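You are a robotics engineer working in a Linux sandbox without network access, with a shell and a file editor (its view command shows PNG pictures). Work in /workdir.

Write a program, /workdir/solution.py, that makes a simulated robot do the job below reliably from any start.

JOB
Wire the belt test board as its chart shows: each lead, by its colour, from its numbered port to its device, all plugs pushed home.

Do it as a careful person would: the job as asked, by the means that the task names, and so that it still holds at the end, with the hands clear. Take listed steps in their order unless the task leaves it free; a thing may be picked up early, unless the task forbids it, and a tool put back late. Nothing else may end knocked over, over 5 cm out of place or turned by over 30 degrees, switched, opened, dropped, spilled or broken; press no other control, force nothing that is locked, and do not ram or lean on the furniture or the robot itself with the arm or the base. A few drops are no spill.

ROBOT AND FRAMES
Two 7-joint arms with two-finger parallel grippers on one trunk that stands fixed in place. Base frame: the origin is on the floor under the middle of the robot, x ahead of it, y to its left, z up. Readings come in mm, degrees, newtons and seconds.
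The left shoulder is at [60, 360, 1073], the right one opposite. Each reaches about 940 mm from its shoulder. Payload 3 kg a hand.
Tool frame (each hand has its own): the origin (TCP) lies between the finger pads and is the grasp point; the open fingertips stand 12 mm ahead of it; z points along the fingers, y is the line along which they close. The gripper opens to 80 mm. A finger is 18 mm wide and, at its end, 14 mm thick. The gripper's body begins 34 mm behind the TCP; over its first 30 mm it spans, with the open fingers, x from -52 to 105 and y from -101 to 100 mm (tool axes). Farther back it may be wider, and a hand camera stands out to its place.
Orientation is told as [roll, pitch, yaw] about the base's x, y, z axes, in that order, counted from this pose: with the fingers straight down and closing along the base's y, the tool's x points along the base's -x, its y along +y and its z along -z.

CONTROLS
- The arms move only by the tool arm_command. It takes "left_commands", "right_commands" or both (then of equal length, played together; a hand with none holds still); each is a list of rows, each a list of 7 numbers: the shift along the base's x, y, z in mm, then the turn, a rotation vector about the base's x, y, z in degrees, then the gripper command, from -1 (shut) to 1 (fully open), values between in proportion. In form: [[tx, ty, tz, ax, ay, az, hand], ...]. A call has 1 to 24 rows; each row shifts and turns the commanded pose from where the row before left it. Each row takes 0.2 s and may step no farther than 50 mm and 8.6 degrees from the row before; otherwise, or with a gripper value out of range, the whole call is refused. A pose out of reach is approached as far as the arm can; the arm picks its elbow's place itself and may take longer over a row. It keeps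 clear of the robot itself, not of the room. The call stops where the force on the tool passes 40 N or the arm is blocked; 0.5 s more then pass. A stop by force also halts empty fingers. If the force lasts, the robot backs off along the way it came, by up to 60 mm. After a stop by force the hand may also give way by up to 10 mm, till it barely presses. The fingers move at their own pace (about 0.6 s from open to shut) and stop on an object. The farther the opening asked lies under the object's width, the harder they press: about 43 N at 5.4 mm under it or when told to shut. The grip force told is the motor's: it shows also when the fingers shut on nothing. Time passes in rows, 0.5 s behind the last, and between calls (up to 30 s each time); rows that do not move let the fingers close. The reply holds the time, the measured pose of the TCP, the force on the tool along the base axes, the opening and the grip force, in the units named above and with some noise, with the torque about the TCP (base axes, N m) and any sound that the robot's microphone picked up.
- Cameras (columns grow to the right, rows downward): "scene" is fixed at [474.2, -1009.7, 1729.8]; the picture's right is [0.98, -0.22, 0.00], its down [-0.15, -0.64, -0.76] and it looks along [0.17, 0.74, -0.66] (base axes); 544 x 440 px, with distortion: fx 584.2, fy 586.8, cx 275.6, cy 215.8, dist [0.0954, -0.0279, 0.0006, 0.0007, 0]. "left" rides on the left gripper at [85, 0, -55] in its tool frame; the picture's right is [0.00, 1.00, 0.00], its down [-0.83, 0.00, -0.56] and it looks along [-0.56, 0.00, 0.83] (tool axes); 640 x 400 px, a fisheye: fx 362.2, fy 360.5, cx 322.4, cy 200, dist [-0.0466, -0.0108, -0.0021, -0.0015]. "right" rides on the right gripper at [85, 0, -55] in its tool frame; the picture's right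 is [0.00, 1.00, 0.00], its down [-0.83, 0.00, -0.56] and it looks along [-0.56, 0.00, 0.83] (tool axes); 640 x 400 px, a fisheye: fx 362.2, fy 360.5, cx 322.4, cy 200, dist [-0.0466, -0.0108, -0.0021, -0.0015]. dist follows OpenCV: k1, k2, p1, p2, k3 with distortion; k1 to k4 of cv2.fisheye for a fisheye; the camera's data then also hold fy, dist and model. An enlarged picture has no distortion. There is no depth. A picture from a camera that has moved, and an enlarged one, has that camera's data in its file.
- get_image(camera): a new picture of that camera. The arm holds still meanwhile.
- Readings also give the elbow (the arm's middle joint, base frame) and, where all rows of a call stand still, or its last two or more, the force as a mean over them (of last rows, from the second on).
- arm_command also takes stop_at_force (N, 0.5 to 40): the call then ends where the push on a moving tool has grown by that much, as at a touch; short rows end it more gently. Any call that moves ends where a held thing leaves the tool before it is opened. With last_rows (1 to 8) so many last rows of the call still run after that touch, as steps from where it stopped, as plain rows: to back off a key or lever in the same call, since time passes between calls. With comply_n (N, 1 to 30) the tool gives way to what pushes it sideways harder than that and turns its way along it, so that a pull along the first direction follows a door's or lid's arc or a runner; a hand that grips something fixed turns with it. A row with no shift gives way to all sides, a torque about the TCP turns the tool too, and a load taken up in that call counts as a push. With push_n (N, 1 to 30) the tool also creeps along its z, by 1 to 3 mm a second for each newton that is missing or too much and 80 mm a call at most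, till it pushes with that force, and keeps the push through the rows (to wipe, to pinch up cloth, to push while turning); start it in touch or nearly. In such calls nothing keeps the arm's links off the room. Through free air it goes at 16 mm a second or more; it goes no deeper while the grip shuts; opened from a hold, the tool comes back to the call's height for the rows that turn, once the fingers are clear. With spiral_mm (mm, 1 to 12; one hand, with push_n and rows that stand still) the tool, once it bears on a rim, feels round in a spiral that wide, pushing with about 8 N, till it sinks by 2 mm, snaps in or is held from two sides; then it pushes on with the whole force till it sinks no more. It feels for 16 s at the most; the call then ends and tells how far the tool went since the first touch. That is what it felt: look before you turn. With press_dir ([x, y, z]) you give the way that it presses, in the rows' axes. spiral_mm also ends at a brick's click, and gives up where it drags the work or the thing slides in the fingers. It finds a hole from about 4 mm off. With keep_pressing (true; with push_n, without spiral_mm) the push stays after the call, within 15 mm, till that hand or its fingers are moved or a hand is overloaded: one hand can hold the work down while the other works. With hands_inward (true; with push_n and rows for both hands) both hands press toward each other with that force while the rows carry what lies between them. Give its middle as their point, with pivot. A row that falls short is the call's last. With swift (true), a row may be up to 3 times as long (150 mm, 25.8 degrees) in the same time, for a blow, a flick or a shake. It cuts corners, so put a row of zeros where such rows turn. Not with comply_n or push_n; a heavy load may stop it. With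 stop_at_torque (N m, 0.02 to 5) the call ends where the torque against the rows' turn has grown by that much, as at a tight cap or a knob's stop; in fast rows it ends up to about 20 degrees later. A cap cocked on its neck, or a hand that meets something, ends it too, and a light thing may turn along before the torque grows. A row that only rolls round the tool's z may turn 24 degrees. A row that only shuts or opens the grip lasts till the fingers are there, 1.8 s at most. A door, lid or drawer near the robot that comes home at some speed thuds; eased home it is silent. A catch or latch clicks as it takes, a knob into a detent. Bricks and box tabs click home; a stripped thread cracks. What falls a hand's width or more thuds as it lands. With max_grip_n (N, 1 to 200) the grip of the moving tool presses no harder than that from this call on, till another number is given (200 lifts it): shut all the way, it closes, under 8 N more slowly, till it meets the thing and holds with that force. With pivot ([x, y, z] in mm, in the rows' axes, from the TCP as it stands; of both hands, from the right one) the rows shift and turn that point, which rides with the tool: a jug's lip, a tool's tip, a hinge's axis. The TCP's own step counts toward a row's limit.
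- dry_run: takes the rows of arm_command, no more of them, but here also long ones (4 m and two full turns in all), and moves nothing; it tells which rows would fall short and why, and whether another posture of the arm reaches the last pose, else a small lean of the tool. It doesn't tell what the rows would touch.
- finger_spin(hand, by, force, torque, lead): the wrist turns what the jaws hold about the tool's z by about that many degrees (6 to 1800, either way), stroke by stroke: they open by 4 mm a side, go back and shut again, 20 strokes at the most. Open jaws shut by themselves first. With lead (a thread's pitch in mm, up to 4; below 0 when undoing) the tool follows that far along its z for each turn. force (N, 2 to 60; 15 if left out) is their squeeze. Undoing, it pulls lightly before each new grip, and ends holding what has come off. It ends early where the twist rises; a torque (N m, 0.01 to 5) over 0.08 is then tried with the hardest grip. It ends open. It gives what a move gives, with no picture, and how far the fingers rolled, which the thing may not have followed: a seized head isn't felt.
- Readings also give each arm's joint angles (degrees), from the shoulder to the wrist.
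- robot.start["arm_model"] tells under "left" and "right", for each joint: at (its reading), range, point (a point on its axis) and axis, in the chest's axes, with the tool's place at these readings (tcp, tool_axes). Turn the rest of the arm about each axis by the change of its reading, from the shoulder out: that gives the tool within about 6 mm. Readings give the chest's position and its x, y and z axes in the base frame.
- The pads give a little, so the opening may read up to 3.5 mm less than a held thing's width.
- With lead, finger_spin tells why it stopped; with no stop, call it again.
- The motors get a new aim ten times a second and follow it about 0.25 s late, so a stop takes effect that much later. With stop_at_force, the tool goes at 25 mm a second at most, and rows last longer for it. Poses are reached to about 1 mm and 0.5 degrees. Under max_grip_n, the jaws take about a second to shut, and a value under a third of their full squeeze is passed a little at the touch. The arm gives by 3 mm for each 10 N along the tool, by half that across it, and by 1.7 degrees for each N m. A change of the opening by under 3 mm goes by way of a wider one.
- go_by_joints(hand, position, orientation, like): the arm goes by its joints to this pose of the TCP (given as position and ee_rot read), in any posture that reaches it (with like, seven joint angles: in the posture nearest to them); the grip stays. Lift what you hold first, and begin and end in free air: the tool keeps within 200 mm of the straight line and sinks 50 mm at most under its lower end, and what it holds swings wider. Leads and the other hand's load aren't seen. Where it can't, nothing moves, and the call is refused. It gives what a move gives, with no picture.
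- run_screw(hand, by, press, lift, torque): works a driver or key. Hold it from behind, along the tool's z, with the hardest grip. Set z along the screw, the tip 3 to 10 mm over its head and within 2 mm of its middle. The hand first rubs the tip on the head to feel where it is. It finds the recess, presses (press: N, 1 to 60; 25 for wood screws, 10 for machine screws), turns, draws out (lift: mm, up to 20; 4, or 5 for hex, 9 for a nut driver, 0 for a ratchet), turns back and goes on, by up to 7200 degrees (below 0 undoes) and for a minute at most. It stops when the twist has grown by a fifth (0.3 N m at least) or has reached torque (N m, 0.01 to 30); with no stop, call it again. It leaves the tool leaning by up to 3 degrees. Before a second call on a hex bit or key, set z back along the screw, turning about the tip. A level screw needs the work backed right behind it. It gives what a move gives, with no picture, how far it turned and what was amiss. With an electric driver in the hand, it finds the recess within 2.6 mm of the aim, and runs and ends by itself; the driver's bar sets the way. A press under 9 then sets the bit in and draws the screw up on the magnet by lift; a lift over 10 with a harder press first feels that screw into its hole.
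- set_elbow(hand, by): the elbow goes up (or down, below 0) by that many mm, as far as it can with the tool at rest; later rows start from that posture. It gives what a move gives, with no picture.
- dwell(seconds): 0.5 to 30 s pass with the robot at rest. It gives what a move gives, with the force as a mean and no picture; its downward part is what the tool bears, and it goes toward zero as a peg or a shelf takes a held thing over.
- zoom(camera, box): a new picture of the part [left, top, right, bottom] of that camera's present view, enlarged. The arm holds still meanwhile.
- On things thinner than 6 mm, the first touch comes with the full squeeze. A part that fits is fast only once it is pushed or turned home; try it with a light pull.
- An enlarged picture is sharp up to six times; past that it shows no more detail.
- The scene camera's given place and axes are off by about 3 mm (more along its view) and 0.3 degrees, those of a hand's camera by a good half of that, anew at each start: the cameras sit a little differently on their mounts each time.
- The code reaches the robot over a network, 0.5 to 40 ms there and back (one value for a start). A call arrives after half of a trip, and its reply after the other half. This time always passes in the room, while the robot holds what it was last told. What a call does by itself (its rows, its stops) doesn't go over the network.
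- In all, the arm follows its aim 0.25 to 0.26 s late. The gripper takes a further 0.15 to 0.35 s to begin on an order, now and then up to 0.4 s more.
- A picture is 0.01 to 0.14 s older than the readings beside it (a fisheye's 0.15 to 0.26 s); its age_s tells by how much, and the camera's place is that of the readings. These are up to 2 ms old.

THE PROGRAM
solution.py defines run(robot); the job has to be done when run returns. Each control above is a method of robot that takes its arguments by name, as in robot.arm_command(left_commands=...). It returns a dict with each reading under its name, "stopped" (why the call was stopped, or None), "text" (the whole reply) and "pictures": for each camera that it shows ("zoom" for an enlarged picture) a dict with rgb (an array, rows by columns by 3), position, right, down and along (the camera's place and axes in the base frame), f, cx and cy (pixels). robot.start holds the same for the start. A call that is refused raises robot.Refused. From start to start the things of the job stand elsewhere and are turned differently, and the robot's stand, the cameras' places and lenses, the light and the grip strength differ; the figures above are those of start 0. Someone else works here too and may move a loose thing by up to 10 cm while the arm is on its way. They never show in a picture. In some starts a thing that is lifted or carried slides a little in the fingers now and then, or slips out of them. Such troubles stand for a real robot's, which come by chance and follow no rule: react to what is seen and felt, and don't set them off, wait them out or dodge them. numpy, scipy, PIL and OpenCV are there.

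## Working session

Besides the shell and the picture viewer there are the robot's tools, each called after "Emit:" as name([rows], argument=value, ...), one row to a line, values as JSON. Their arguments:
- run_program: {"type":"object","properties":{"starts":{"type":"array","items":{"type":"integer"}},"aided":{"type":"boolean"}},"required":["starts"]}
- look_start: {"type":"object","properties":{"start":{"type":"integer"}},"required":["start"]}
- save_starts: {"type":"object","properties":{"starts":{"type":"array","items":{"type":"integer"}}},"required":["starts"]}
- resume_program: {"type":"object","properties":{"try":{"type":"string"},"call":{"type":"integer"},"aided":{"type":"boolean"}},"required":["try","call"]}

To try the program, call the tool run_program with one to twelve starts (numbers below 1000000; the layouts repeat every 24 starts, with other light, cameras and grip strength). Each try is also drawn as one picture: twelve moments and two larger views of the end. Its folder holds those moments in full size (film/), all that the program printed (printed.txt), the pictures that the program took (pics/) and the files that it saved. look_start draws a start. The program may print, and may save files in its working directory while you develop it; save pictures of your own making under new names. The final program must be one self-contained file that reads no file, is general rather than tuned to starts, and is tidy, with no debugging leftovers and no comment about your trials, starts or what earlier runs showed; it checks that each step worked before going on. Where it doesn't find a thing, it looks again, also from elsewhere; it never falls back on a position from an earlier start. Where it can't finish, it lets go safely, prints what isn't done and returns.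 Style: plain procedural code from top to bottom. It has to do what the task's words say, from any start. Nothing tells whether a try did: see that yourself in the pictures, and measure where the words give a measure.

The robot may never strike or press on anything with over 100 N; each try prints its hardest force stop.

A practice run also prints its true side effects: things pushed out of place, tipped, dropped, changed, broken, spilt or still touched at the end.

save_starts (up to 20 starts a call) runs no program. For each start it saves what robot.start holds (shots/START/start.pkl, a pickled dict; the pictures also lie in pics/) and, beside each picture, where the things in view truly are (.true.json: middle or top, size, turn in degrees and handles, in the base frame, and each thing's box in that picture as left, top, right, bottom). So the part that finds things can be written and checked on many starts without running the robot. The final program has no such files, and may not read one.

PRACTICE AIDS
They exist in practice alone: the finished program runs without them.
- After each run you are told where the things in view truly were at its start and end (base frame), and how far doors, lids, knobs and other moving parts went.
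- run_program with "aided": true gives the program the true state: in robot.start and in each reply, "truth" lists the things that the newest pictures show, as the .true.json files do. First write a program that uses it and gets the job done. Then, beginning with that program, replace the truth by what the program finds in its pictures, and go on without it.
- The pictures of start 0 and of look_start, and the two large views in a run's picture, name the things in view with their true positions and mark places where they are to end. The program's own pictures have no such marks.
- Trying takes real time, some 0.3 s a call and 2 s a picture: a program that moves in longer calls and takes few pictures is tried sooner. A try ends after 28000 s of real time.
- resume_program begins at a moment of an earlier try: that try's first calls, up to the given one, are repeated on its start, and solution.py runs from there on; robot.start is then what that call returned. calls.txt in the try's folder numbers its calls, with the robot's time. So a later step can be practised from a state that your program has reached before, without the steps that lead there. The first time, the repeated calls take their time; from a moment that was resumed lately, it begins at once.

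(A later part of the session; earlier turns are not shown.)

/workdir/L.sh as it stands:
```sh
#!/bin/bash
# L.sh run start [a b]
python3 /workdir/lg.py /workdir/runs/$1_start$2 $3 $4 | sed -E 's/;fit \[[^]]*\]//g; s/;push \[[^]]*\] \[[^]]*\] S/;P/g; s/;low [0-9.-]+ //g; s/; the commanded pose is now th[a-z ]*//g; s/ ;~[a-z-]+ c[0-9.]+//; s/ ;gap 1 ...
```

```bash
cd /workdir && cat src/f_handle.py
```

```text
# ---------------------------------------------------------------- handling

def travel(job, hand, place, yaw, lean=LEAN, rest=0):
    """Takes the empty hand to a pose over the bench, rising first where it is low. Returns whether it got there."""
    now, angles = pose(job, hand)
    waypoints = [(at_height(now, LOOK_Z), *angles)] if now[2] < LOOK_Z - 5 else []
    return move(job, hand, waypoints + [(place, yaw, lean)], rest=rest)


def grip_width(job, hand, width):
    """Sets the opening that the next rows ask for."""
    job.grip[hand] = float(np.clip(width / 40.0 - 1.0, -1.0, 1.0))


def set_gap(job, hand, width):
    grip_width(job, hand, width)
    play(job, hand, [np.zeros(6)])


def holds_plug(job, hand):
    return 11.5 < gap(job, hand) < 16


def look_closer(job, masks, plugs, grasp):
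    """Plans the grasp anew from right above it. None if things are no longer as they were seen."""
    hand, plug = grasp.hand, grasp.plug
    if SIDE[hand] * grasp.yaw < -30 and pose(job, hand)[0][2] > 200:
        take_posture(job, hand, 0.7 * grasp.yaw)
    grip_width(job, hand, grasp.width)
    if not travel(job, hand, at_height(grasp.place, LOOK_Z), grasp.yaw, rest=2):
        return None
    offset = (MAP - grasp.place) @ turn_z(grasp.yaw)
    paint(job, masks, hand, look(job, hand), (np.abs(offset[..., 0] - 10) < 80) & (np.abs(offset[..., 1]) < 110))
    plugs[:] = [p for p in plugs if p.colour != plug.colour] + loose_plugs(job, masks, plug.colour)
    same = [p for p in plugs if p.colour == plug.colour and np.linalg.norm(p.place - plug.place) < 40]
    if not same:
        return None
    plug = min(same, key=lambda p: np.linalg.norm(p.place - plug.place))
    ways = grasps(job, masks, plugs, plug, grasp.errand)
    ways.cost += NO_WAY * (np.linalg.norm(ways.place - grasp.place, axis=1) > 45)
    closer = best_grasp(job, masks, plugs, plug, ways, grasp.errand, hand)
    return closer if closer.cost < grasp.cost + 6 else None


def lower(job, hand, height, creep=2.0):
    """Lowers the hand to a height, creeping the last of the way. Returns whether it touched something before that."""
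    drop = pose(job, hand)[0][2] - height - creep
    count = int(max(1, np.ceil(drop / 3.0)))
    steps = [[0, 0, -drop / count, 0, 0, 0]] * count + [[0, 0, -0.4, 0, 0, 0]] * round(creep / 0.4)
    return not play(job, hand, steps, stop_at_force=4.0)


def lower_to_bench(job, hand):
    """Lowers the fingertips till they all but touch the bench, whose height is felt for where it isn't known.

    Returns how far above the bench they have stayed."""
    if job.touch_z is None:
        touched = lower(job, hand, GRASP_Z - 3, creep=6.0)
        if touched and pose(job, hand)[0][2] < GRASP_Z + 2:
            job.touch_z = pose(job, hand)[0][2]
    else:
        touched = lower(job, hand, job.touch_z + 0.6)
    short = pose(job, hand)[0][2] - (job.touch_z or GRASP_Z)
    DEBUG("lowered", round(short, 1), touched, job.touch_z and round(job.touch_z, 1))
    if touched:
        play(job, hand, [[0, 0, 0.4 + 0.25 * max(force(job, hand)[2], 0), 0, 0, 0]])
    return short


def take(job, grasp):
    """Goes down on the grasp and shuts the fingers. Returns whether they hold what was meant."""
    hand = grasp.hand
    over = grasp.place + [0, 0, 20]
    grip_width(job, hand, grasp.width)
    if not (move(job, hand, [(at_height(over, LOOK_Z), grasp.yaw, LEAN)])
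            and move(job, hand, [(over, grasp.yaw, LEAN)], step=25.0)
            and trim(job, hand, over, grasp.yaw, LEAN, within=0.8)):
        return False
    if lower_to_bench(job, hand) > (7.0 if grasp.on_body else 3.5):
        return False
    set_gap(job, hand, 0)
    DEBUG("shut", gap(job, hand), job.reading[hand + "_grip_force"], pose(job, hand)[0].round(1))
    return holds_plug(job, hand) if grasp.on_body else 0.8 < gap(job, hand) < 6


def take_seated(job, hand, socket, short=0.0):
    """Takes hold of a plug that stands in its socket, so far short of home. Returns whether the hand holds it."""
    place = np.array([SEATED_X - GRIP_BACK + 3 - short, socket, SOCKET_Z + GRASP_Z - PLUG_RADIUS])
    park(job, OTHER[hand])
    grip_width(job, hand, 2 * PLUG_RADIUS + 11)
    if not (travel(job, hand, at_height(place, LOOK_Z), 0.0, rest=3)
            and move(job, hand, [(place + [0, 0, 22], 0.0, LEAN)], step=20.0)
            and trim(job, hand, place + [0, 0, 22], 0.0, LEAN)
            and move(job, hand, [(place, 0.0, LEAN)], step=3.0, stop_at_force=4.0)):
        return False
    set_gap(job, hand, 0)
    return holds_plug(job, hand)


def haul(job, hand, waypoints, step=25.0, **options):
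    """Takes what the hand holds through waypoints. Returns whether it came along freely."""
    held = gap(job, hand)
    arrived = move(job, hand, waypoints, step=step, **options)
    DEBUG("carry", arrived, job.reading["stopped"], gap(job, hand), force(job, hand).round(1))
    return arrived and gap(job, hand) > max(0.5 * held, 0.8) and np.linalg.norm(force(job, hand)) < 8


def carry(job, hand, place, yaw, roll=0.0):
    """Lifts the held plug and takes it along the board to a pose. It turns late, so that the lead trails."""
    now, (now_yaw, _, now_roll) = pose(job, hand)
    span = place[1] - now[1]
    late = yaw + np.sign(span) * np.clip(np.sign(span) * (now_yaw - yaw), 0, 70)
    first = np.array([np.clip(now[0], -180, -140), now[1] + np.clip(span / 3, -60, 60), place[2]])
    last = np.array([min(place[0], -110 - 2 * abs(roll)), place[1] - np.clip(span / 3, -50, 50), place[2]])
    return (haul(job, hand, [(at_height(now, max(now[2], 60)), now_yaw, LEAN, now_roll),
                             (first, (3 * now_yaw + late) / 4, LEAN)])
            and haul(job, hand, [(last, late, LEAN), (place, yaw, LEAN, roll)]))


def tow(job, hand, colour, plan, socket):
    """Lifts a lead by the held plug till its far plug just touches the bench, and lays it down toward a socket.

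    A lead that hangs over an edge, or catches as it rises, is lifted in the open before the bench."""
    now, (yaw, _, _) = pose(job, hand)
    job.laid.append((colour, plan.spot))
    DEBUG("tow", round(plan.spot[1]), round(plan.cost, 1), plan.overhanging)
    ways = [at_height(now - back * heading(yaw), HALF_LEAD) for back in (90, 45, 0)]
    ways = [np.array([np.clip(way[0], -170, -110), *way[1:]]) for way in ways]
    way = next((way for way in ways if within_reach(job, hand, way, 0.6 * yaw, 2 * LEAN)), ways[-1])
    top = (plan.top, 0.0, TOW_LEAN)
    rise = [(at_height(now, max(now[2], 60)), yaw, LEAN)] + [(way, 0.6 * yaw, 2 * LEAN)] * (not plan.overhanging)
    guard = {"stop_at_force": SNAG_FORCE} if plan.may_snag else {}
    lifted = (haul(job, hand, rise, step=20.0) and not plan.overhanging
              and haul(job, hand, [top], step=16.0, rest=4, **guard))
    if not lifted and holds_plug(job, hand):
        DEBUG("outside", plan.outside.round(), pose(job, hand)[0].round())
        around = [(plan.outside, 0.0, LEAN), (at_height(plan.outside, TOW_Z + 45), 0.0, TOW_LEAN)]
        lifted = (haul(job, hand, around, step=16.0, stop_at_force=SNAG_FORCE)
                  and haul(job, hand, [top], step=12.0, rest=6))
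    if not lifted:
        return False
    if is_twisted(job, hand):
        job.reading = job.robot.set_elbow(hand=hand, by=200)
    x, span = plan.top[0] + 15, plan.top[1] - socket
    fall = [(np.array([x, socket + 0.89 * span, TOW_Z - 40]), 0.0, TOW_LEAN),
            (np.array([x, socket + 0.23 * span, TOW_Z - 12 - 0.6 * abs(span)]), 0.0, (TOW_LEAN + LEAN) / 2),
            ready_pose(job, hand, socket)]
    return haul(job, hand, fall, step=20.0)


def release(job, hand):
    """Opens the fingers and rises."""
    if job.grip[hand] < -0.95:
        set_gap(job, hand, max(gap(job, hand) + 12, 26))
    place, angles = pose(job, hand)
    if place[2] < LOOK_Z:
        off = place + tool_axes(angles[0], 0.0, angles[2]) @ [0, 0, -15.0]
        up = at_height(off, LOOK_Z)
        move(job, hand, [(off, *angles), (up, *angles), (up - [3.0 * abs(angles[2]), 0, 0], *angles[:2])], step=25.0)


def let_go(job, hand):
    """Puts down what the hand holds, well inside the bench, and releases it."""
    place, (yaw, _, _) = pose(job, hand)
    if job.grip[hand] < -0.95 and gap(job, hand) > 0.8 and place[2] > 30:
        spot = np.array([np.clip(place[0], -215, -135 if place[2] > 45 else -40), place[1], place[2]])
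        move(job, hand, [(spot, yaw, LEAN), (at_height(spot, min(place[2], 38)), yaw, LEAN)], step=20.0)
        lower(job, hand, GRASP_Z + 3)
    release(job, hand)


def pull_aside(job, masks, plugs, grasp):
    """Drags the lead by the held cable into a lane at the side of the bench, first away from its front edge.

    The hand stays low, since a lifted lead twists and rolls its plugs aside."""
    lane, place, yaw = pull_target(job, masks, plugs, grasp)
    job.lanes[grasp.plug.colour].append(lane)
    up = at_height(grasp.place, DRAG_Z)
    inward = np.clip(min(PULL_LANES) - up[0], 0, None) * np.array([1.0, grasp.errand.side, 0])
    haul(job, grasp.hand, [(up, grasp.yaw, LEAN), (up + inward, grasp.yaw, LEAN), (place, yaw, LEAN)], step=15.0)
    let_go(job, grasp.hand)


def swing_aside(job, grasp):
    """Swings the half of a lead whose cable the hand holds aside, flat over the bench."""
    target, lift = grasp.target, [0, 0, grasp.target.lift]
    DEBUG("shift", target.spot.round(), target.place.round(), round(target.cost, 1))
    job.shifts[grasp.plug.colour].append(grasp.back)
    job.laid.append((grasp.plug.colour, target.spot))
    haul(job, grasp.hand, [(grasp.place + lift, grasp.yaw, LEAN), (target.place + lift, target.yaw, LEAN)], step=10.0)
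    let_go(job, grasp.hand)


def relay(job, masks, plugs, grasp, anchor):
    """Lays the held plug where a hand can take it to its socket."""
    hand, colour = grasp.hand, grasp.plug.colour
    target = relay_spot(job, masks, plugs, grasp, anchor)
    DEBUG("spot", target and (target[0].round(), target[1]))
    if target:
        spot, yaw = target
        if carry(job, hand, at_height(spot, CARRY_Z), yaw):
            haul(job, hand, [(spot + [0, 0, 20], yaw, LEAN)], step=18.0)
        job.laid.append((colour, spot))
    else:
        job.misses.append(grasp)
    let_go(job, hand)


def push(job, hand, spiral):
    """Pushes toward the board, feeling round for the hole. Returns whether a plug was heard to snap in."""
    ahead = turn_z(job.board_yaw)[:, 0].tolist()
    play(job, hand, [np.zeros(6)] * 3, push_n=PUSH_FORCE, press_dir=ahead, spiral_mm=spiral)
    return "snap" in job.reading["text"] or "click" in job.reading["text"]


def push_home(job, hand, mouth, lean, roll):
    """Pushes the held plug in; with the hand at mouth, its tip is at the hole. Returns whether it is home."""
    before = mouth - [5.0, 0, 0]
    way = [(place, 0.0, lean, roll) for place in (at_height(before - [4.0, 0, 0], CARRY_Z - 8), before)]
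    if not (move(job, hand, way, step=12.0) and trim(job, hand, *way[-1])):
        return False
    snapped = push(job, hand, 4.0)
    DEBUG("push", (pose(job, hand)[0] - mouth).round(1), force(job, hand).round(1), job.reading["stopped"], snapped)
    return snapped and (pose(job, hand)[0] - mouth)[0] > PIN_LENGTH - 3


def plug_in(job, hand, colour, socket):
    """Pushes the plug that the hand holds before a socket home and lets go. Returns whether it is home."""
    leans = np.array([lean for lean in LEAN + np.arange(-13.0, 15) if serves(job, hand, socket, lean)])
    ready = ready_pose(job, hand, socket)
    roll = ready[-1]
    for _ in range(3):
        held = move(job, hand, [ready], step=20.0, rest=SETTLE) and held_plug(job, hand, colour)
        if not held:
            break
        place, angles = pose(job, hand)
        middle, axis = held
        level = angles[1] + np.degrees(np.arcsin(axis @ tool_axes(0.0, 0.0, roll)[:, 2]))
        lean = leans[np.abs(leans - level).argmin()]
        reach = tool_axes(0.0, lean, roll) @ tool_axes(*angles).T @ (middle + PLUG_TIP * axis - place)
        if abs(lean - level) > 8 or reach[0] < PIN_LENGTH + 11:
            break
        if push_home(job, hand, np.array([0.0, socket, SOCKET_Z]) - reach, lean, roll):
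            job.plugged[colour].append(socket)
            release(job, hand)
            return True
        place, angles = pose(job, hand)
        drawn = np.array([-reach[0] - 8, place[1], place[2]])
        move(job, hand, [(drawn, *angles), (at_height(drawn, CARRY_Z - 8), *angles)], step=5.0)
    return False


def push_again(job, socket, short):
    """Takes a plug that stands short of home in its socket and pushes it in."""
    hand = server(job, socket)
    if take_seated(job, hand, socket, short):
        push(job, hand, 1.0)
        DEBUG("again", pose(job, hand)[0].round(1), force(job, hand).round(1), job.reading["stopped"])
    release(job, hand)


def lay_anew(job, masks, plugs, colour):
    """Draws a begun lead's plug out again, tows the lead so that its other plug lies better, and plugs it back in."""
    socket = job.plugged[colour][0]
    hand = server(job, socket)
    plan = tow_plan(job, masks, plugs, colour, job.bends[colour], hand, socket)
    job.misses = [miss for miss in job.misses if miss.plug.colour != colour]
    if not take_seated(job, hand, socket):
        release(job, hand)
        return
    job.plugged[colour].clear()
    drawn = pose(job, hand)[0] - [PIN_LENGTH + 25, 0, 0]
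    if not (haul(job, hand, [(drawn, 0.0, LEAN)], step=4.0) and tow(job, hand, colour, plan, socket)
            and plug_in(job, hand, colour, socket)):
        let_go(job, hand)
```

```bash
cd /workdir && cat src/g_run.py; grep -c ELBOW runs/034_*/log.txt
```

```text
# ---------------------------------------------------------------- the job

def deliver(job, masks, plugs, grasp):
    """Takes the held plug to its socket and plugs it in, or else lays it down for a better grasp."""
    hand, plug, socket = grasp.hand, grasp.plug, grasp.errand.socket
    anchor = anchor_of(job, plugs, plug, socket)
    if anchor is None:
        job.bends[plug.colour] = plug.side
        plan = tow_plan(job, masks, plugs, plug.colour, plug.side, hand, socket)
        anchor, arrived = plan.spot, tow(job, hand, plug.colour, plan, socket)
    else:
        place, yaw, _, roll = ready_pose(job, hand, socket)
        arrived = grasp.direct and carry(job, hand, place, yaw, roll)
    if arrived and grasp.direct and plug_in(job, hand, plug.colour, socket):
        return
    if gap(job, hand) > 0.8:
        relay(job, masks, plugs, grasp, anchor)
    else:
        release(job, hand)


def handle(job, masks, plugs, planned):
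    """Makes a planned grasp and does its errand."""
    hand, errand = planned.hand, planned.errand
    park(job, OTHER[hand])
    grasp = look_closer(job, masks, plugs, planned)
    DEBUG("closer", plan=(job, masks, plugs, grasp))
    if grasp is None or not take(job, grasp):
        job.misses.append(grasp or planned)
        job.touch_z = None
        release(job, hand)
    elif errand.kind == "pull":
        pull_aside(job, masks, plugs, grasp)
    elif errand.kind == "shift":
        swing_aside(job, grasp)
    else:
        deliver(job, masks, plugs, grasp)


def all_home(job):
    """Looks closely at each plug and pushes in any that stands out. Returns whether all were home."""
    home = True
    for colour, socket in seated_plugs(job):
        short = short_of_home(job, colour, socket)
        if short is None:
            job.plugged[colour].remove(socket)
        elif short > HOME_WITHIN:
            push_again(job, socket, short)
        home &= short is not None and short <= HOME_WITHIN
    return home


def wire(job):
    """Handles one plug after another till all are home."""
    hand, looks = "right", 0
    for _ in range(MOST_TURNS):
        if not any(open_sockets(job, colour) for colour in COLOURS):
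            if all_home(job):
                return
            continue
        masks = survey(job, hand, SURVEY_SHIFTS[looks])
        plugs = [plug for colour in COLOURS for plug in loose_plugs(job, masks, colour)]
        colour, grasp = next_step(job, masks, plugs)
        DEBUG("plan", plan=(job, masks, plugs, grasp))
        if grasp:
            hand, looks = grasp.hand, 0
            handle(job, masks, plugs, grasp)
        elif colour and looks:
            looks = 0
            DEBUG("anew", colour)
            lay_anew(job, masks, plugs, colour)
        elif looks + 1 < len(SURVEY_SHIFTS):
            looks += 1
        else:
            raise GiveUp("no loose plug could be found and reached")
    raise GiveUp("not all plugs could be brought home")


def run(robot):
    job = new_job(robot)
    try:
        park(job, "right")
        locate_board(job)
        study_board(job)
        wire(job)
        print("All leads are wired as the chart shows, and all plugs were seen to be home.")
    except (GiveUp, robot.Refused) as trouble:
        print("Stopped:", trouble)
        for colour in COLOURS:
            if len(job.plugged[colour]) < 2:
                print(f"Not done: {2 - len(job.plugged[colour])} of the {colour} lead's plugs.")
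    for hand in HANDS:
        let_go(job, hand)
        park(job, hand)
    DEBUG("end", job.reading["t"])
runs/034_start100/log.txt:5
runs/034_start102/log.txt:17
runs/034_start103/log.txt:4
runs/034_start104/log.txt:4
runs/034_start107/log.txt:15
runs/034_start108/log.txt:9
runs/034_start112/log.txt:7
runs/034_start113/log.txt:4
runs/034_start114/log.txt:2
runs/034_start117/log.txt:6
runs/034_start119/log.txt:9
runs/034_start98/log.txt:10
```

```bash
cd /workdir && cat src/a_base.py
```

```text
"""Wires the belt test board as its chart shows.

The program finds the board, calibrates the hand cameras on its sockets and reads the chart.
From then on it works in the board frame: origin on the bench under the middle port, x into the
board, y to the left, z up. Lengths are in mm, angles in degrees.
"""
from itertools import product
from types import SimpleNamespace as Record

import cv2
import numpy as np
from scipy import ndimage, optimize
from scipy.spatial.transform import Rotation

HANDS = ("left", "right")
SIDE = {"left": 1, "right": -1}
OTHER = {"left": "right", "right": "left"}
SHOULDER = np.array([60.0, 360.0, 1073.0])
ARM_LENGTH = 706.0
WRIST_RANGE = (-195.0, 112.0)
POSTURE = (0.0, 7.0, 5.0, 121.0, 0.0, 54.0)
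SETTLE = 5

# The leads' colours, as hue and saturation.
SHADES = {"orange": (21, 0.76), "yellow": (51, 0.77), "green": (135, 0.58), "blue": (221, 0.69),
          "purple": (266, 0.50)}
COLOURS = tuple(SHADES)

# The board.
PORTS = 5
PORT_PITCH = 42.0
SOCKET_Z = 52.0
HOLE_RADIUS = 4.4
LABEL_Z = (12.5, 32.5)
FACE_STEP = 0.5
BOX_HEIGHT = 90.0
PLATE_RIM = 75.0
BENCH_DEPTH = 254
BENCH_SIDE = 600
HAND_ROOM = {1: 585.0, -1: 840.0}

# A plug, by distance from its middle toward its tip.
PLUG_RADIUS = 7.5
PLUG_TIP = 25.5
PIN_LENGTH = 11.0
PLUG_OUTLINE = ((3.7, 7.5), (-21.5, 7.5), (-25.5, 4.9), (-25.6, 4.1), (-35.5, 3.0))
CABLE_RADIUS = 2.2
HALF_LEAD = 235.0
SEATED_X = PIN_LENGTH - PLUG_TIP

# Handling.
GRIP_BACK = 8.0
LEAN = 10.0
GRASP_Z = 14.0
LOOK_Z = 115.0
CARRY_Z = 88.0
DRAG_Z = 32.0
TOW_X = -95.0
TOW_Z = 495.0
TOW_LEAN = 40.0
REST_X = -155.0
PUSH_FORCE = 20.0
SNAG_FORCE = 4.0
HOME_WITHIN = 1.2
PULL_LANES = {-55.0: 100.0, -145.0: 30.0}
SURVEY_SHIFTS = (0.0, 70.0, -70.0, 130.0, -130.0)
RELAY_COST = 5.0
FAIR_GRASP = 6.0
WORST_GRASP = 9.0
NO_WAY = 1000.0
MOST_TURNS = 70


from dbg import DEBUG


class GiveUp(Exception):
    """The job can't go on."""


# ---------------------------------------------------------------- geometry

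def unit(v):
    return v / np.linalg.norm(v, axis=-1, keepdims=True)


def wrap(angle):
    return (angle + 180.0) % 360.0 - 180.0


def heading(yaw):
    """The level unit vector at that angle."""
    a = np.radians(yaw)
    return np.stack([np.cos(a), np.sin(a), np.zeros_like(a)], -1)


def direction(vectors):
    """The angle in which vectors point, seen from above."""
    return np.degrees(np.arctan2(vectors[..., 1], vectors[..., 0]))


def at_height(place, z):
    return np.array([place[0], place[1], z], float)


def turn_z(yaw):
    return Rotation.from_euler("z", yaw, degrees=True).as_matrix()


def tool_axes(yaw, lean, roll=0.0):
    """The tool's axes as columns. The hand faces along yaw, leans back by lean and to its right by roll."""
    turn = Rotation.from_euler("yxz", [-lean, roll, yaw], degrees=True)
    return turn.as_matrix() @ np.diag([-1.0, 1.0, -1.0])


def project(pic, points):
    """Pixels of points in a hand camera's picture."""
    q = (np.asarray(points, float) - pic.position) @ pic.axes.T
    if pic.dist is None:
        scale = 1.0 / np.maximum(q[..., 2], 1e-3)
    else:
        r = np.hypot(q[..., 0], q[..., 1]) + 1e-9
        t = np.arctan2(r, q[..., 2])
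        scale = t * np.polyval([*pic.dist[::-1], 1.0], np.minimum(t, 1.1) ** 2) / r
    return q[..., :2] * scale[..., None] * pic.focal + pic.centre


def rays(pic, pixels):
    """Unit lines of sight through pixels."""
    xy = (np.asarray(pixels, float) - pic.centre) / pic.focal
    r = np.linalg.norm(xy, axis=-1, keepdims=True) + 1e-9
    t = np.arctan(r)
    if pic.dist is not None:
        for _ in range(20):
            t = r / np.polyval([*pic.dist[::-1], 1.0], np.minimum(t, 1.1) ** 2)
    return np.concatenate([xy / r * np.sin(t), np.cos(t)], -1) @ pic.axes


def sample(image, pixels):
    """The image's values at a 2D array of pixels; zero outside it."""
    uv = np.clip(pixels, -9999, 9999).astype(np.float32)
    return cv2.remap(image, uv[..., 0], uv[..., 1], cv2.INTER_LINEAR)


def face_points(ys, zs):
    """A grid of points on the board's front plane, a row for each z."""
    y, z = np.meshgrid(ys, zs)
    return np.stack([np.zeros_like(y), y, z], -1)


def likeness(a, b):
    """The correlation of two arrays."""
    a, b = a - a.mean(), b - b.mean()
    return float((a * b).sum() / (np.linalg.norm(a) * np.linalg.norm(b) + 1e-9))


# ---------------------------------------------------------------- arms and cameras

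def new_job(robot):
    """All that the program knows. Until the board is found, its frame is the base frame."""
    return Record(robot=robot, reading=robot.start, origin=np.zeros(3), board_yaw=0.0, wiring=None, touch_z=None,
                  grip={hand: 1.0 for hand in HANDS}, mount={hand: np.zeros(6) for hand in HANDS}, white={},
                  plugged={colour: [] for colour in COLOURS}, lanes={colour: [] for colour in COLOURS},
                  shifts={colour: [] for colour in COLOURS}, bends={colour: 1 for colour in COLOURS},
                  misses=[], laid=[])


def to_board(job, point):
    return (np.asarray(point, float) - job.origin) @ turn_z(job.board_yaw)


def bearing(job, hand, place):
    """The direction of a place from the hand's shoulder, and its level distance."""
    away = (place - to_board(job, SHOULDER * [1, SIDE[hand], 1]))[..., :2]
    return direction(away), np.linalg.norm(away, axis=-1)


def pose(job, hand):
    """The hand's place and its (yaw, lean, roll); the yaw is counted on past half a turn with the wrist."""
    place = to_board(job, job.reading[hand + "_position"])
    turn = Rotation.from_euler("xyz", job.reading[hand + "_ee_rot"], degrees=True)
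    pitch, roll, yaw = turn.as_euler("yxz", degrees=True)
    wound = SIDE[hand] * job.reading[hand + "_joint angles"][6] + bearing(job, hand, place)[0]
    return place, np.array([wound + wrap(yaw - job.board_yaw - wound), -pitch, roll])


def force(job, hand):
    return np.array(job.reading[hand + "_force"]) @ turn_z(job.board_yaw)


def gap(job, hand):
    return job.reading[hand + "_finger_gap"]


def play(job, hand, steps, **options):
    """Plays steps (shift and turn, board axes). Returns whether they ran to their end."""
    to_base = turn_z(job.board_yaw)
    rows = [[*map(float, to_base @ s[:3]), *map(float, to_base @ s[3:]), job.grip[hand]]
            for s in np.asarray(steps, float)]
    for first in range(0, len(rows), 24):
        aim = job.reading[hand + "_position"] + np.sum(rows[first:first + 24], 0)[:3]
        job.reading = job.robot.arm_command(**{hand + "_commands": rows[first:first + 24]}, **options)
        if job.reading["stopped"] or np.linalg.norm(job.reading[hand + "_position"] - aim) > 25:
            DEBUG("short", short=job.reading)
            return False
    return True


def steps_through(job, hand, waypoints, step):
    """Steps from the hand's pose through waypoints (place, yaw, lean and perhaps roll)."""
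    place, angles = pose(job, hand)
    steps = []
    for target, *attitude in waypoints:
        shift, turn = target - place, np.array([*attitude, 0.0][:3]) - angles
        count = int(max(1, np.ceil(np.linalg.norm(shift) / step),
                        np.ceil(np.abs(turn).sum() / min(8.0, 3.0 + step / 7))))
        for i in range(count):
            change = tool_axes(*(angles + turn * (i + 1) / count)) @ tool_axes(*(angles + turn * i / count)).T
            steps.append([*(shift / count), *Rotation.from_matrix(change).as_rotvec(degrees=True)])
        place, angles = place + shift, angles + turn
    return steps


def move(job, hand, waypoints, step=45.0, rest=0, **options):
    """Goes through waypoints, then stands still for rest rows. Returns whether it got there."""
    ran = play(job, hand, steps_through(job, hand, waypoints, step) + [np.zeros(6)] * rest, **options)
    return ran and np.linalg.norm(pose(job, hand)[0] - waypoints[-1][0]) < 12


def trim(job, hand, place, yaw, lean, roll=0.0, within=0.35):
    """Takes out what a move has left of its error."""
    for _ in range(4):
        now, angles = pose(job, hand)
        if np.linalg.norm(place - now) < within and np.abs(angles - [yaw, lean, roll]).max() < 0.35:
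            break
        if not move(job, hand, [(place, yaw, lean, roll)], step=10.0):
            return False
    return True


def is_twisted(job, hand):
    """Whether the upper arm has turned so far about itself that the elbow may swing out."""
    return abs(job.reading[hand + "_joint angles"][2]) > 30


def take_posture(job, hand, yaw):
    """Turns the hand to a yaw on the spot, by the joints, and leaves the arm in its ordinary posture.

    Left to itself, the arm shares a turn among its joints and swings its elbow out."""
    now_yaw, lean, roll = pose(job, hand)[1]
    joints = job.reading[hand + "_joint angles"]
    turn = Rotation.from_euler("yxz", [-lean, roll, yaw + job.board_yaw], degrees=True)
    try:
        job.reading = job.robot.go_by_joints(hand=hand, position=list(job.reading[hand + "_position"]),
                                             orientation=turn.as_euler("xyz", degrees=True).tolist(),
                                             like=[*POSTURE, float(joints[6] + SIDE[hand] * (yaw - now_yaw))])
        DEBUG("unwind", hand, np.round(joints), np.round(job.reading[hand + "_joint angles"]), job.reading["stopped"])
    except job.robot.Refused as refusal:
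        print("The arm keeps its posture:", refusal)


def placed(job, shot, mount):
    """A picture from the robot with its camera in the board frame, corrected by mount."""
    axes = np.array([shot["right"], shot["down"], shot["along"]], float) @ turn_z(job.board_yaw)
    return Record(rgb=shot["rgb"], grey=shot.get("grey"), position=to_board(job, shot["position"]) + mount[:3] @ axes,
                  axes=Rotation.from_rotvec(mount[3:], degrees=True).as_matrix() @ axes,
                  focal=np.array([shot["f"], shot.get("fy", shot["f"])]),
                  centre=np.array([shot["cx"], shot["cy"]]),
                  dist=shot["dist"] if shot.get("model") == "fisheye" else None)


def shoot(job, hand, box=None):
    """A new picture as the robot gives it, enlarged if a box is named."""
    if box is None:
        shot = job.robot.get_image(camera=hand)["pictures"][hand]
    else:
        shot = job.robot.zoom(camera=hand, box=[int(b) for b in box])["pictures"]["zoom"]
    return dict(shot, hand=hand, grey=shot["rgb"].astype(np.float32).mean(-1))


def look(job, hand, box=None):
    return placed(job, shoot(job, hand, box), job.mount[hand])
```

```bash
cd /workdir && cat src/d_survey.py; grep ELBOW runs/034_start{102,107,98,119}/log.txt | cut -c1-220
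```

```text
# ---------------------------------------------------------------- seeing the leads

# The bench before and beside the board is mapped on a grid of points 1 mm apart.
MAP = np.mgrid[-BENCH_DEPTH:50, -BENCH_SIDE:BENCH_SIDE, 0:1][..., 0].transpose(1, 2, 0).astype(float)


def cell(points):
    """The map's row and column at points; beyond the map, those of its rim."""
    return tuple(np.clip(np.rint(points[..., k] - MAP[0, 0, k]), 0, MAP.shape[k] - 1).astype(int) for k in (0, 1))


def spread(places, yaws, ahead, aside):
    """For each place and yaw, the points that lie so far ahead of it and to its left."""
    yaws = np.asarray(yaws, float)[..., None]
    return (np.asarray(places)[..., None, :] + heading(yaws) * np.asarray(ahead)[..., None]
            + heading(yaws + 90) * np.asarray(aside)[..., None])


def patch(ahead, aside):
    """All pairs of the two ranges, as two flat arrays."""
    return [grid.ravel() for grid in np.meshgrid(ahead, aside)]


def plug_radius(along):
    return np.interp(along, *np.transpose(PLUG_OUTLINE[::-1]))


def seated_plugs(job):
    """The colour and socket of each plug that is in, from left to right."""
    return sorted(((colour, y) for colour in COLOURS for y in job.plugged[colour]), key=lambda plug: -plug[1])


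def open_sockets(job, colour):
    return [y for y in job.wiring[colour] if y not in job.plugged[colour]]


def past_sockets(job, y):
    """How far y lies beyond the outermost sockets."""
    ys = [socket.y for socket in job.sockets]
    return np.maximum(min(ys) - y, y - max(ys))


def paint(job, masks, hand, pic, part):
    """Brings a part of the leads' maps up to date from a picture.

    Near the board a finished lead hangs in the air; it is marked wherever it may be."""
    points = MAP[part]
    by_board = past_sockets(job, points[:, 1]) < PLATE_RIM
    heights = np.outer(by_board * np.clip(0.5 * (points[:, 0] + 150), 0, 45), [0, 0, 1])
    pixels = [project(pic, points + [0, 0, 6.0] + share * heights) for share in (0, 0.33, 0.66, 1)]
    in_view = ((pixels[0] > 2) & (pixels[0] < np.array(pic.grey.shape[::-1]) - 3)).all(-1)
    on_board = by_board & (points[:, 0] >= -6)
    for colour, mask in hue_masks(pic, job.white[hand]).items():
        for y in job.plugged[colour]:
            ends = face_points([y - 10, y + 10], SOCKET_Z + np.array([-10.0, 10])).reshape(-1, 3)
            outline = project(pic, np.concatenate([ends, ends - [48, 0, 0]])).astype(np.int32)
            cv2.fillConvexPoly(mask, cv2.convexHull(outline), 0)
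        shown = np.max([ndimage.map_coordinates(mask, at.T[::-1], order=1)
                        for at in (pixels[:1] if open_sockets(job, colour) else pixels)], 0)
        masks[colour][part] = np.where(in_view, shown, masks[colour][part]) * ~on_board


def all_but(masks, colour):
    return np.max([masks[other] for other in COLOURS if other != colour], 0)


def find_plugs(masks, colour, count):
    """Up to count loose plugs of a colour, the clearest first."""
    own, others = cv2.GaussianBlur(masks[colour], (0, 0), 0.8), all_but(masks, colour)
    along, aside = patch(np.arange(-38.0, 12, 1.5), np.arange(-12.0, 12.1, 1.5))
    depth = np.minimum(plug_radius(along) + 0.5 - np.abs(aside), PLUG_OUTLINE[0][0] + 1.0 - along)
    weight = np.clip(depth / 2.5, -1, 1) * (depth > -6)
    along, aside, weight = along[weight != 0], aside[weight != 0], weight[weight != 0]

    def best_fit(place, yaws, shifts):
        places = spread(place, yaws, *shifts)
        at = cell(places[:, :, None, :2] + spread(np.zeros(3), yaws, along, aside)[:, None, :, :2])
        scores = (2 * own[at] - 1 + 1.4 * others[at] * (weight > 0)) @ weight / np.abs(weight).sum()
        k, j = np.unravel_index(scores.argmax(), scores.shape)
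        return Record(colour=colour, place=places[k, j], yaw=yaws[k], score=scores[k, j])

    thickness = cv2.distanceTransform((own > 0.5).astype(np.uint8), cv2.DIST_L2, 5)
    found = []
    while thickness.max() > 4.2 and len(found) < 10:
        row, column = np.unravel_index(thickness.argmax(), thickness.shape)
        cv2.circle(thickness, (int(column), int(row)), 14, 0, -1)
        rough = best_fit(MAP[row, column], np.arange(-180.0, 180, 8), patch(np.arange(-2.0, 21, 2), [-2.0, 0, 2]))
        found.append(best_fit(rough.place, rough.yaw + np.arange(-9.0, 10, 1.5),
                              patch(np.arange(-2.0, 3), np.arange(-2.1, 2.2, 0.7))))
    plugs = []
    for plug in sorted(found, key=lambda plug: -plug.score):
        body = plug.place - 9 * heading(plug.yaw)
        if plug.score > 0.5 and all(np.linalg.norm(body - (p.place - 9 * heading(p.yaw))) > 12 for p in plugs):
            plugs.append(plug)
    return plugs[:count]


def joined(mask):
    """A lead's map in black and white, with the places joined where it leaves the map and comes back."""
    own = (mask > 0.4).astype(np.uint8)
    for rim in (own[0], own[:, 0], own[:, -1]):
        rim[:] = np.maximum.accumulate(rim) & np.maximum.accumulate(rim[::-1])[::-1]
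    return own


def times_covered(mask):
    """How many times other things lie across a lead."""
    areas = cv2.connectedComponentsWithStats(cv2.dilate(joined(mask), np.ones((2, 2), np.uint8)))[2][1:, 4]
    return max(int((areas > 50).sum()) - 1, 0)


def cable_distance(masks, colour, start):
    """A map of the distance along a lead from start; it bridges places where something covers the lead."""
    own = joined(masks[colour])
    covered = (all_but(masks, colour) > 0.2) & (cv2.dilate(own, np.ones((31, 31), np.uint8)) > 0)
    way = cv2.dilate(own | covered, np.ones((5, 5), np.uint8))
    rows, columns = np.nonzero(own)
    reached, steps = np.zeros_like(own), np.zeros(own.shape, np.uint16)
    if len(rows):
        nearest = np.argmin(np.hypot(rows - cell(start)[0], columns - cell(start)[1]))
        reached[rows[nearest], columns[nearest]] = 1
    shapes = [cv2.getStructuringElement(shape, (3, 3)) for shape in (cv2.MORPH_CROSS, cv2.MORPH_RECT)]
    for step in range(int(2 * HALF_LEAD) + 40):
        steps += reached
        reached = cv2.dilate(reached, shapes[step % 2]) & way
    return np.where((steps > 0) & (masks[colour] > 0.4), steps.max() - steps.astype(float), np.inf)


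def loose_plugs(job, masks, colour):
    """A lead's plugs that are still to be plugged in.

    Each comes with the distances along its cable, the hinge in the middle of the lead and the side to which
    the lead bends there."""
    count = len(open_sockets(job, colour))
    plugs = find_plugs(masks, colour, count) if count else []
    for plug in plugs:
        plug.distance = cable_distance(masks, colour, plug.place)
        off_middle = np.abs(plug.distance - HALF_LEAD)
        plug.hinge = MAP[off_middle <= off_middle.min() + 8].mean(0)
        ends = [other.place for other in plugs if other is not plug] or [MAP[masks[colour] > 0.4].mean(0)]
        plug.side = 1 if np.cross(plug.hinge - plug.place, ends[0] - plug.hinge)[2] < 0 else -1
    return plugs


def plug_depth(pic, pixels, middle, axis):
    """How deep each pixel's line of sight cuts into a plug's coloured part; below zero it passes by."""
    along = np.unique([*np.arange(-35.5, 3.7, 2.0), *np.transpose(PLUG_OUTLINE)[0]])
    lines, offset = rays(pic, pixels), pic.position - middle
    reach = (along - offset @ axis) / (lines @ axis)[:, None]
    off_axis = offset + reach[..., None] * lines[:, None] - along[:, None] * axis
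    return (plug_radius(along) - np.linalg.norm(off_axis, axis=-1)).max(1)


def fit_plug(job, hand, colour, pic, expected, yaw, doubt):
    """The middle and axis of a plug in a close picture, or None.

    doubt tells how far it may be off the expected pose: in x, y, z, pitch and yaw."""
    mask = cv2.GaussianBlur(hue_masks(pic, job.white[hand])[colour], (0, 0), 2.0)
    pixels = np.stack(patch(np.arange(120, mask.shape[1] - 120, 6), np.arange(3, mask.shape[0], 6)), -1)
    shown = mask[pixels[:, 1], pixels[:, 0]]

    def plug(x):
        return expected + x[:3], tool_axes(yaw + x[4], x[3]) @ [-1.0, 0, 0]

    def before_cable(x):
        middle, axis = plug(x)
        tail, front = project(pic, [middle + (PLUG_OUTLINE[-1][0] + 3) * axis, middle])
        return (pixels - tail) @ (front - tail) > 0

    def misses(x, softness, near):
        fill = 0.5 + 0.5 * np.tanh(plug_depth(pic, pixels[near], *plug(x)) / softness)
        return np.concatenate([fill - shown[near], x / doubt])

    x = np.zeros(5)
    for softness, band in ((1.5, 9.0), (0.7, 3.0), (0.35, 1.5)):
        near = (np.abs(plug_depth(pic, pixels, *plug(x))) < band) & before_cable(x)
        x = optimize.least_squares(misses, x, args=(softness, near), loss="soft_l1", f_scale=0.3,
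                                   xtol=1e-3, ftol=1e-4).x
    depth = plug_depth(pic, pixels, *plug(x))
    inside, outside = shown[depth > 0.7], shown[(depth < -0.7) & (depth > -2.5) & before_cable(x)]
    contrast = inside.mean() - outside.mean() if len(inside) and len(outside) else 0.0
    DEBUG("fit", x.round(2), round(contrast, 2), held=(pic, pixels, depth))
    return plug(x) if contrast > 0.6 else None


def held_plug(job, hand, colour):
    """The middle and axis of the plug that the hand holds toward the board, or None."""
    place, (yaw, _, roll) = pose(job, hand)
    expected = place + tool_axes(yaw, 0.0, roll) @ [4 - GRIP_BACK, 0, GRASP_Z - PLUG_RADIUS]
    return fit_plug(job, hand, colour, look(job, hand, (215, 190, 425, 400)), expected, yaw, [12, 2, 6, 2, 3])


def short_of_home(job, colour, socket):
    """How far a plug stands out of its socket, seen from close by; None if it isn't in it."""
    hand = server(job, socket)
    park(job, OTHER[hand])
    home = np.array([SEATED_X, socket, SOCKET_Z])
    grip_width(job, hand, 80)
    travel(job, hand, np.array([-45.0, socket, LOOK_Z + 10]), 0.0, rest=SETTLE)
    plug = fit_plug(job, hand, colour, look(job, hand, (240, 110, 400, 270)), home, 0.0, [6, 0.2, 0.02, 3, 3])
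    DEBUG("inspect", colour, round(socket), plug and round(home[0] - plug[0][0], 2), truth=(job, colour, socket))
    return home[0] - plug[0][0] if plug and home[0] - plug[0][0] < PIN_LENGTH - 2 else None


def survey(job, first, shift):
    """Maps the leads from above and strikes off plugs that have come out of their sockets.

    The first hand looks at the middle and at its side, the other at its own."""
    park(job, OTHER[first])
    views = []
    for hand, aside in ((first, 0.0), (first, 290.0), (OTHER[first], 290.0)):
        aside = SIDE[hand] * aside + shift
        travel(job, hand, np.array([-180.0, aside, 250]), 0.0, -3.0, rest=2)
        views.append((hand, aside, look(job, hand)))
        if is_twisted(job, hand):
            take_posture(job, hand, 0.0)
    for colour, socket in seated_plugs(job):
        hand, _, pic = min(views, key=lambda view: abs(view[1] - socket))
        body = project(pic, spread([SEATED_X, socket, SOCKET_Z], 0.0, *patch(range(-18, -3, 2), range(-3, 4, 2))))
        shown = hue_masks(Record(rgb=sample(pic.rgb, body[None])), job.white[hand])[colour].mean()
        DEBUG("seated", colour, round(socket), round(shown, 2), truth=(job, colour, socket))
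        if shown < 0.5 and short_of_home(job, colour, socket) is None:
            job.plugged[colour].remove(socket)
    masks = {colour: np.zeros(MAP.shape[:2], np.float32) for colour in COLOURS}
    nearest = np.argmin([np.abs(MAP[..., 1] - aside) for _, aside, _ in views], 0)
    for k, (hand, _, pic) in enumerate(views):
        paint(job, masks, hand, pic, nearest == k)
    return masks


runs/034_start102/log.txt:ELBOW n48 arm_command [53.9, 356.2, 1399.0] [305.2, -505.6, 1237.0] [479.7, 379.3, 1000.3] [-0.1, 0.5, 0.1]
runs/034_start102/log.txt:ELBOW n49 arm_command [53.9, 356.2, 1399.0] [305.2, -505.6, 1237.0] [479.6, 379.3, 1000.3] [-0.1, 0.5, 0.1]
runs/034_start102/log.txt:ELBOW n50 arm_command [53.9, 356.2, 1399.0] [309.7, -507.0, 1228.3] [479.7, 379.3, 1000.3] [-0.1, 0.5, 0.1]
runs/034_start102/log.txt:ELBOW n51 arm_command [53.9, 356.2, 1399.0] [309.7, -507.0, 1228.3] [479.6, 379.3, 1000.3] [-0.1, 0.5, 0.1]
runs/034_start102/log.txt:ELBOW n67 arm_command [47.0, 357.2, 1395.2] [332.2, -527.2, 1133.4] [481.5, 379.5, 1002.6] [-0.1, -0.1, -0.1]
runs/034_start102/log.txt:ELBOW n68 arm_command [47.0, 357.2, 1395.2] [332.2, -527.2, 1133.4] [481.5, 379.5, 1002.6] [-0.1, -0.1, -0.1]
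runs/034_start102/log.txt:ELBOW n69 arm_command [47.0, 357.2, 1395.2] [332.3, -530.4, 1119.5] [481.5, 379.5, 1002.6] [-0.1, -0.1, -0.1]
runs/034_start102/log.txt:ELBOW n70 arm_command [47.0, 357.2, 1395.2] [332.3, -530.4, 1119.5] [481.5, 379.4, 1002.6] [-0.1, -0.1, -0.1]
runs/034_start102/log.txt:ELBOW n71 arm_command [47.0, 357.2, 1395.2] [321.4, -520.6, 1186.5] [481.5, 379.4, 1002.6] [-0.1, -0.1, -0.1]
runs/034_start102/log.txt:ELBOW n377 arm_command [49.9, 370.8, 1398.8] [331.6, -501.3, 1185.4] [481.0, 377.9, 999.2] [-0.1, -0.2, 0.1]
runs/034_start102/log.txt:ELBOW n378 arm_command [49.9, 370.8, 1398.8] [331.6, -501.3, 1185.4] [481.0, 377.9, 999.3] [-0.1, -0.3, 0.1]
runs/034_start102/log.txt:ELBOW n379 arm_command [49.9, 370.8, 1398.8] [333.6, -500.8, 1177.7] [481.0, 377.8, 999.3] [-0.1, -0.2, 0.1]
runs/034_start102/log.txt:ELBOW n380 arm_command [49.9, 370.8, 1398.8] [333.6, -500.8, 1177.7] [481.0, 377.8, 999.3] [-0.1, -0.2, 0.1]
runs/034_start102/log.txt:ELBOW n398 arm_command [49.6, 367.6, 1398.6] [302.2, -505.4, 1235.1] [480.6, 379.6, 999.7] [0.1, 0.3, 0.0]
runs/034_start102/log.txt:ELBOW n399 arm_command [49.6, 367.6, 1398.6] [302.2, -505.4, 1235.1] [480.6, 379.8, 999.7] [0.1, 0.3, 0.0]
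runs/034_start102/log.txt:ELBOW n400 arm_command [49.6, 367.6, 1398.6] [303.6, -508.3, 1225.5] [480.6, 379.8, 999.7] [0.1, 0.3, 0.0]
runs/034_start102/log.txt:ELBOW n401 arm_command [49.6, 367.6, 1398.6] [306.0, -505.4, 1225.5] [480.6, 379.8, 999.7] [0.1, 0.3, 0.0]
runs/034_start107/log.txt:ELBOW n47 arm_command [52.7, 362.6, 1398.6] [300.3, -503.6, 1236.9] [480.9, 380.4, 999.8] [0.1, -0.2, 0.0]
runs/034_start107/log.txt:ELBOW n48 arm_command [52.7, 362.6, 1398.6] [304.0, -502.6, 1235.8] [480.9, 380.4, 999.7] [0.1, -0.2, 0.0]
runs/034_start107/log.txt:ELBOW n49 arm_command [52.7, 362.6, 1398.6] [307.8, -505.2, 1226.1] [480.9, 380.4, 999.8] [0.1, -0.2, 0.0]
runs/034_start107/log.txt:ELBOW n50 arm_command [52.7, 362.6, 1398.6] [307.8, -505.2, 1226.1] [480.9, 380.4, 999.7] [0.1, -0.2, 0.0]
runs/034_start107/log.txt:ELBOW n69 arm_command [50.4, 364.4, 1399.9] [335.5, -515.4, 1149.5] [479.9, 382.6, 998.4] [-0.1, -0.1, -0.2]
runs/034_start107/log.txt:ELBOW n70 arm_command [50.4, 364.4, 1399.9] [334.3, -525.2, 1138.3] [479.9, 382.6, 998.5] [0.0, -0.1, -0.2]
runs/034_start107/log.txt:ELBOW n71 arm_command [50.4, 364.4, 1399.9] [334.3, -525.2, 1138.3] [479.9, 382.7, 998.5] [-0.1, -0.1, -0.2]
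runs/034_start107/log.txt:ELBOW n72 arm_command [50.4, 364.4, 1399.9] [338.2, -522.1, 1126.0] [480.0, 382.5, 998.5] [-0.1, -0.1, -0.2]
runs/034_start107/log.txt:ELBOW n73 arm_command [50.4, 364.4, 1399.9] [338.2, -522.1, 1126.0] [480.0, 382.5, 998.5] [-0.1, -0.1, -0.2]
runs/034_start107/log.txt:ELBOW n74 arm_command [50.4, 364.4, 1399.9] [325.6, -514.4, 1186.5] [479.9, 382.5, 998.5] [-0.1, -0.1, -0.2]
runs/034_start107/log.txt:ELBOW n231 arm_command [328.7, 433.8, 1243.3] [46.8, -381.0, 1399.3] [690.1, 388.5, 769.0] [0.4, -10.1, -118.2]
runs/034_start107/log.txt:ELBOW n232 arm_command [329.5, 430.9, 1243.1] [46.8, -381.0, 1399.3] [689.9, 388.3, 768.7] [-0.1, -10.0, -118.0]
runs/034_start107/log.txt:ELBOW n233 arm_command [331.7, 434.5, 1237.9] [46.8, -381.0, 1399.3] [690.5, 387.0, 756.4] [-0.1, -10.0, -118.0]
runs/034_start107/log.txt:ELBOW n234 arm_command [335.3, 433.1, 1234.2] [46.8, -381.0, 1399.3] [690.5, 387.1, 755.6] [-0.1, -9.9, -118.0]
runs/034_start107/log.txt:ELBOW n235 arm_command [295.7, 427.9, 1286.1] [46.8, -381.0, 1399.3] [689.4, 386.7, 855.3] [-0.1, -9.9, -118.0]
runs/034_start98/log.txt:ELBOW n51 arm_command [50.8, 367.9, 1400.2] [326.8, -538.6, 1132.0] [478.7, 379.5, 998.5] [-0.1, 0.1, -0.1]
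runs/034_start98/log.txt:ELBOW n52 arm_command [50.8, 367.9, 1400.2] [330.7, -534.5, 1135.6] [478.7, 379.6, 998.4] [-0.1, 0.2, -0.1]
runs/034_start98/log.txt:ELBOW n53 arm_command [50.8, 367.9, 1400.2] [331.9, -536.1, 1122.7] [478.7, 379.5, 998.5] [-0.1, 0.2, -0.1]
runs/034_start98/log.txt:ELBOW n54 arm_command [50.8, 367.9, 1400.2] [331.9, -536.1, 1122.7] [478.7, 379.5, 998.5] [-0.1, 0.2, -0.1]
runs/034_start98/log.txt:ELBOW n55 arm_command [50.8, 367.9, 1400.2] [313.5, -531.9, 1183.0] [478.7, 379.6, 998.5] [-0.1, 0.2, -0.1]
runs/034_start98/log.txt:ELBOW n73 arm_command [46.9, 368.0, 1398.4] [289.8, -528.4, 1232.3] [479.6, 379.0, 1001.3] [0.1, -0.2, -0.1]
runs/034_start98/log.txt:ELBOW n74 arm_command [46.9, 368.0, 1398.4] [287.5, -524.6, 1237.9] [479.6, 379.0, 1001.4] [0.1, -0.2, -0.1]
runs/034_start98/log.txt:ELBOW n75 arm_command [46.9, 368.0, 1398.4] [293.6, -526.4, 1226.3] [479.6, 379.0, 1001.4] [0.1, -0.2, -0.1]
runs/034_start98/log.txt:ELBOW n76 arm_command [46.9, 368.0, 1398.4] [293.6, -526.4, 1226.3] [479.6, 379.0, 1001.4] [0.1, -0.2, -0.1]
runs/034_start98/log.txt:ELBOW n77 arm_command [46.9, 368.0, 1398.4] [261.4, -505.9, 1284.3] [479.6, 378.9, 1001.4] [0.1, -0.2, -0.1]
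runs/034_start119/log.txt:ELBOW n48 arm_command [52.8, 359.2, 1397.2] [330.7, -527.5, 1134.6] [480.7, 378.7, 999.9] [0.0, -0.1, -0.1]
runs/034_start119/log.txt:ELBOW n49 arm_command [52.8, 359.2, 1397.2] [330.7, -527.5, 1134.6] [480.5, 378.9, 999.8] [0.0, -0.1, 0.0]
runs/034_start119/log.txt:ELBOW n50 arm_command [52.8, 359.2, 1397.2] [332.8, -527.0, 1127.0] [480.6, 378.8, 999.8] [0.0, -0.1, 0.0]
runs/034_start119/log.txt:ELBOW n51 arm_command [52.8, 359.2, 1397.2] [335.1, -526.8, 1125.5] [480.5, 378.9, 999.8] [0.0, -0.1, 0.0]
runs/034_start119/log.txt:ELBOW n52 arm_command [52.8, 359.2, 1397.2] [323.7, -520.3, 1186.0] [480.5, 378.9, 999.8] [0.0, -0.1, -0.1]
runs/034_start119/log.txt:ELBOW n66 arm_command [47.7, 356.8, 1398.1] [299.4, -509.2, 1236.7] [479.5, 379.6, 1000.4] [0.1, 0.3, 0.0]
runs/034_start119/log.txt:ELBOW n67 arm_command [47.7, 356.8, 1398.1] [299.7, -510.2, 1234.2] [479.4, 379.6, 1000.5] [0.2, 0.3, 0.0]
runs/034_start119/log.txt:ELBOW n68 arm_command [47.7, 356.8, 1398.1] [302.6, -514.7, 1223.6] [479.5, 379.5, 1000.5] [0.2, 0.3, 0.0]
runs/034_start119/log.txt:ELBOW n69 arm_command [47.7, 356.8, 1398.1] [302.6, -514.7, 1223.6] [479.5, 379.5, 1000.5] [0.2, 0.3, 0.0]
```

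```bash
cd /workdir && W=220 ./L.sh 034 114 | head -120
```

```text
 ;ELBOW arm_command [265.9, 474.3, 1301.1] [50.4, -367.4, 1397.5] [686.3, 429.1, 854.1] [-0.1, -15.0, -15.0] ;ELBOW n8 arm_command [297.0, 440.2, 1284.7] [50.4, -367.4, 1397.5] [702.3, 298.3, 851.1] [0.3, -10.4, -35.0]
1 t=62 R green>pull - c0.6 yaw 8 s1 w14 b235 at -105,-520 ;gap 3.1
2 t=103 R purple>-84 c3.1 yaw 219 s-1 w28 at -165,-67 ;unwind right [ 12. 11. 5. 117. -0. 55. 17.] [ 6. 9. 12. 121. -5. 48. -133.] ;tow -414 0.8 False P
3 t=170 R purple>-255 c4.9 yaw -79 s1 w23 at -106,-455 P
4 t=212 L yellow>-175 c0.3 yaw -87 s1 w29 at -113,239 ;unwind left [-16. 7. 13. 122. -2. 54. -2.] [-10. 6. 7. 124. -4. 52. -61.] ;tow 165 0.0 False P ;unwind left [ -8. 19. 36. 109. -11. 59. 33.] [ 11. 16. 15. 110. -3. 5
5 t=270 L yellow>84 c0.0 yaw 84 s-1 w23 at -179,176 P
6 t=315 R blue>pull - c3.9 yaw 6 s-1 w26 b235 at -107,-519 ;gap 3.1
7 t=349 L orange>0 c0.0 yaw -97 s1 w23 at -201,274 ;unwind left [ -9. 6. 6. 123. -1. 54. -2.] [-11. 5. 9. 125. -4. 51. -68.] ;tow 340 0.0 False P N N ;anew orange ;tow 380 0.5 True ;outside [-314. -9. 130.] [-56. -2. 60.
10 t=500 L orange>-345 relay c0.0 yaw 88 s-1 w23 at -176,369 >-160,-304,-75
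11 t=540 R orange>-345 c0.4 yaw -75 s1 w28 at -162,-280 P
12 t=583 R blue>-42 c0.0 yaw 79 s-1 w23 at -171,-447 ;unwind right [ -3. 11. 21. 117. -4. 56. 20.] [ 5. 11. 13. 117. -5. 55. -35.] ;tow -382 0.0 False P ;unwind right [ 11. 42. 41. 78. -26. 71. 53.] [36. 35. 5. 79. -1. 6
13 t=644 R blue>210 relay c0.3 yaw -79 s1 w29 at -163,-384 >-172,128,75
14 t=683 L blue>210 c0.0 yaw 90 s-1 w23 at -168,122 P
15 t=722 R green>42 relay c0.0 yaw 101 s1 w23 at -29,-519 ;unwind right [ 7. 10. 10. 118. -1. 55. 18.] [ 3. 10. 16. 118. -6. 54. -49.] ;tow -318 2.5 False ;carry False S  ;outside [-314. -585. 130.] [-108. -452. 406.] >-
```

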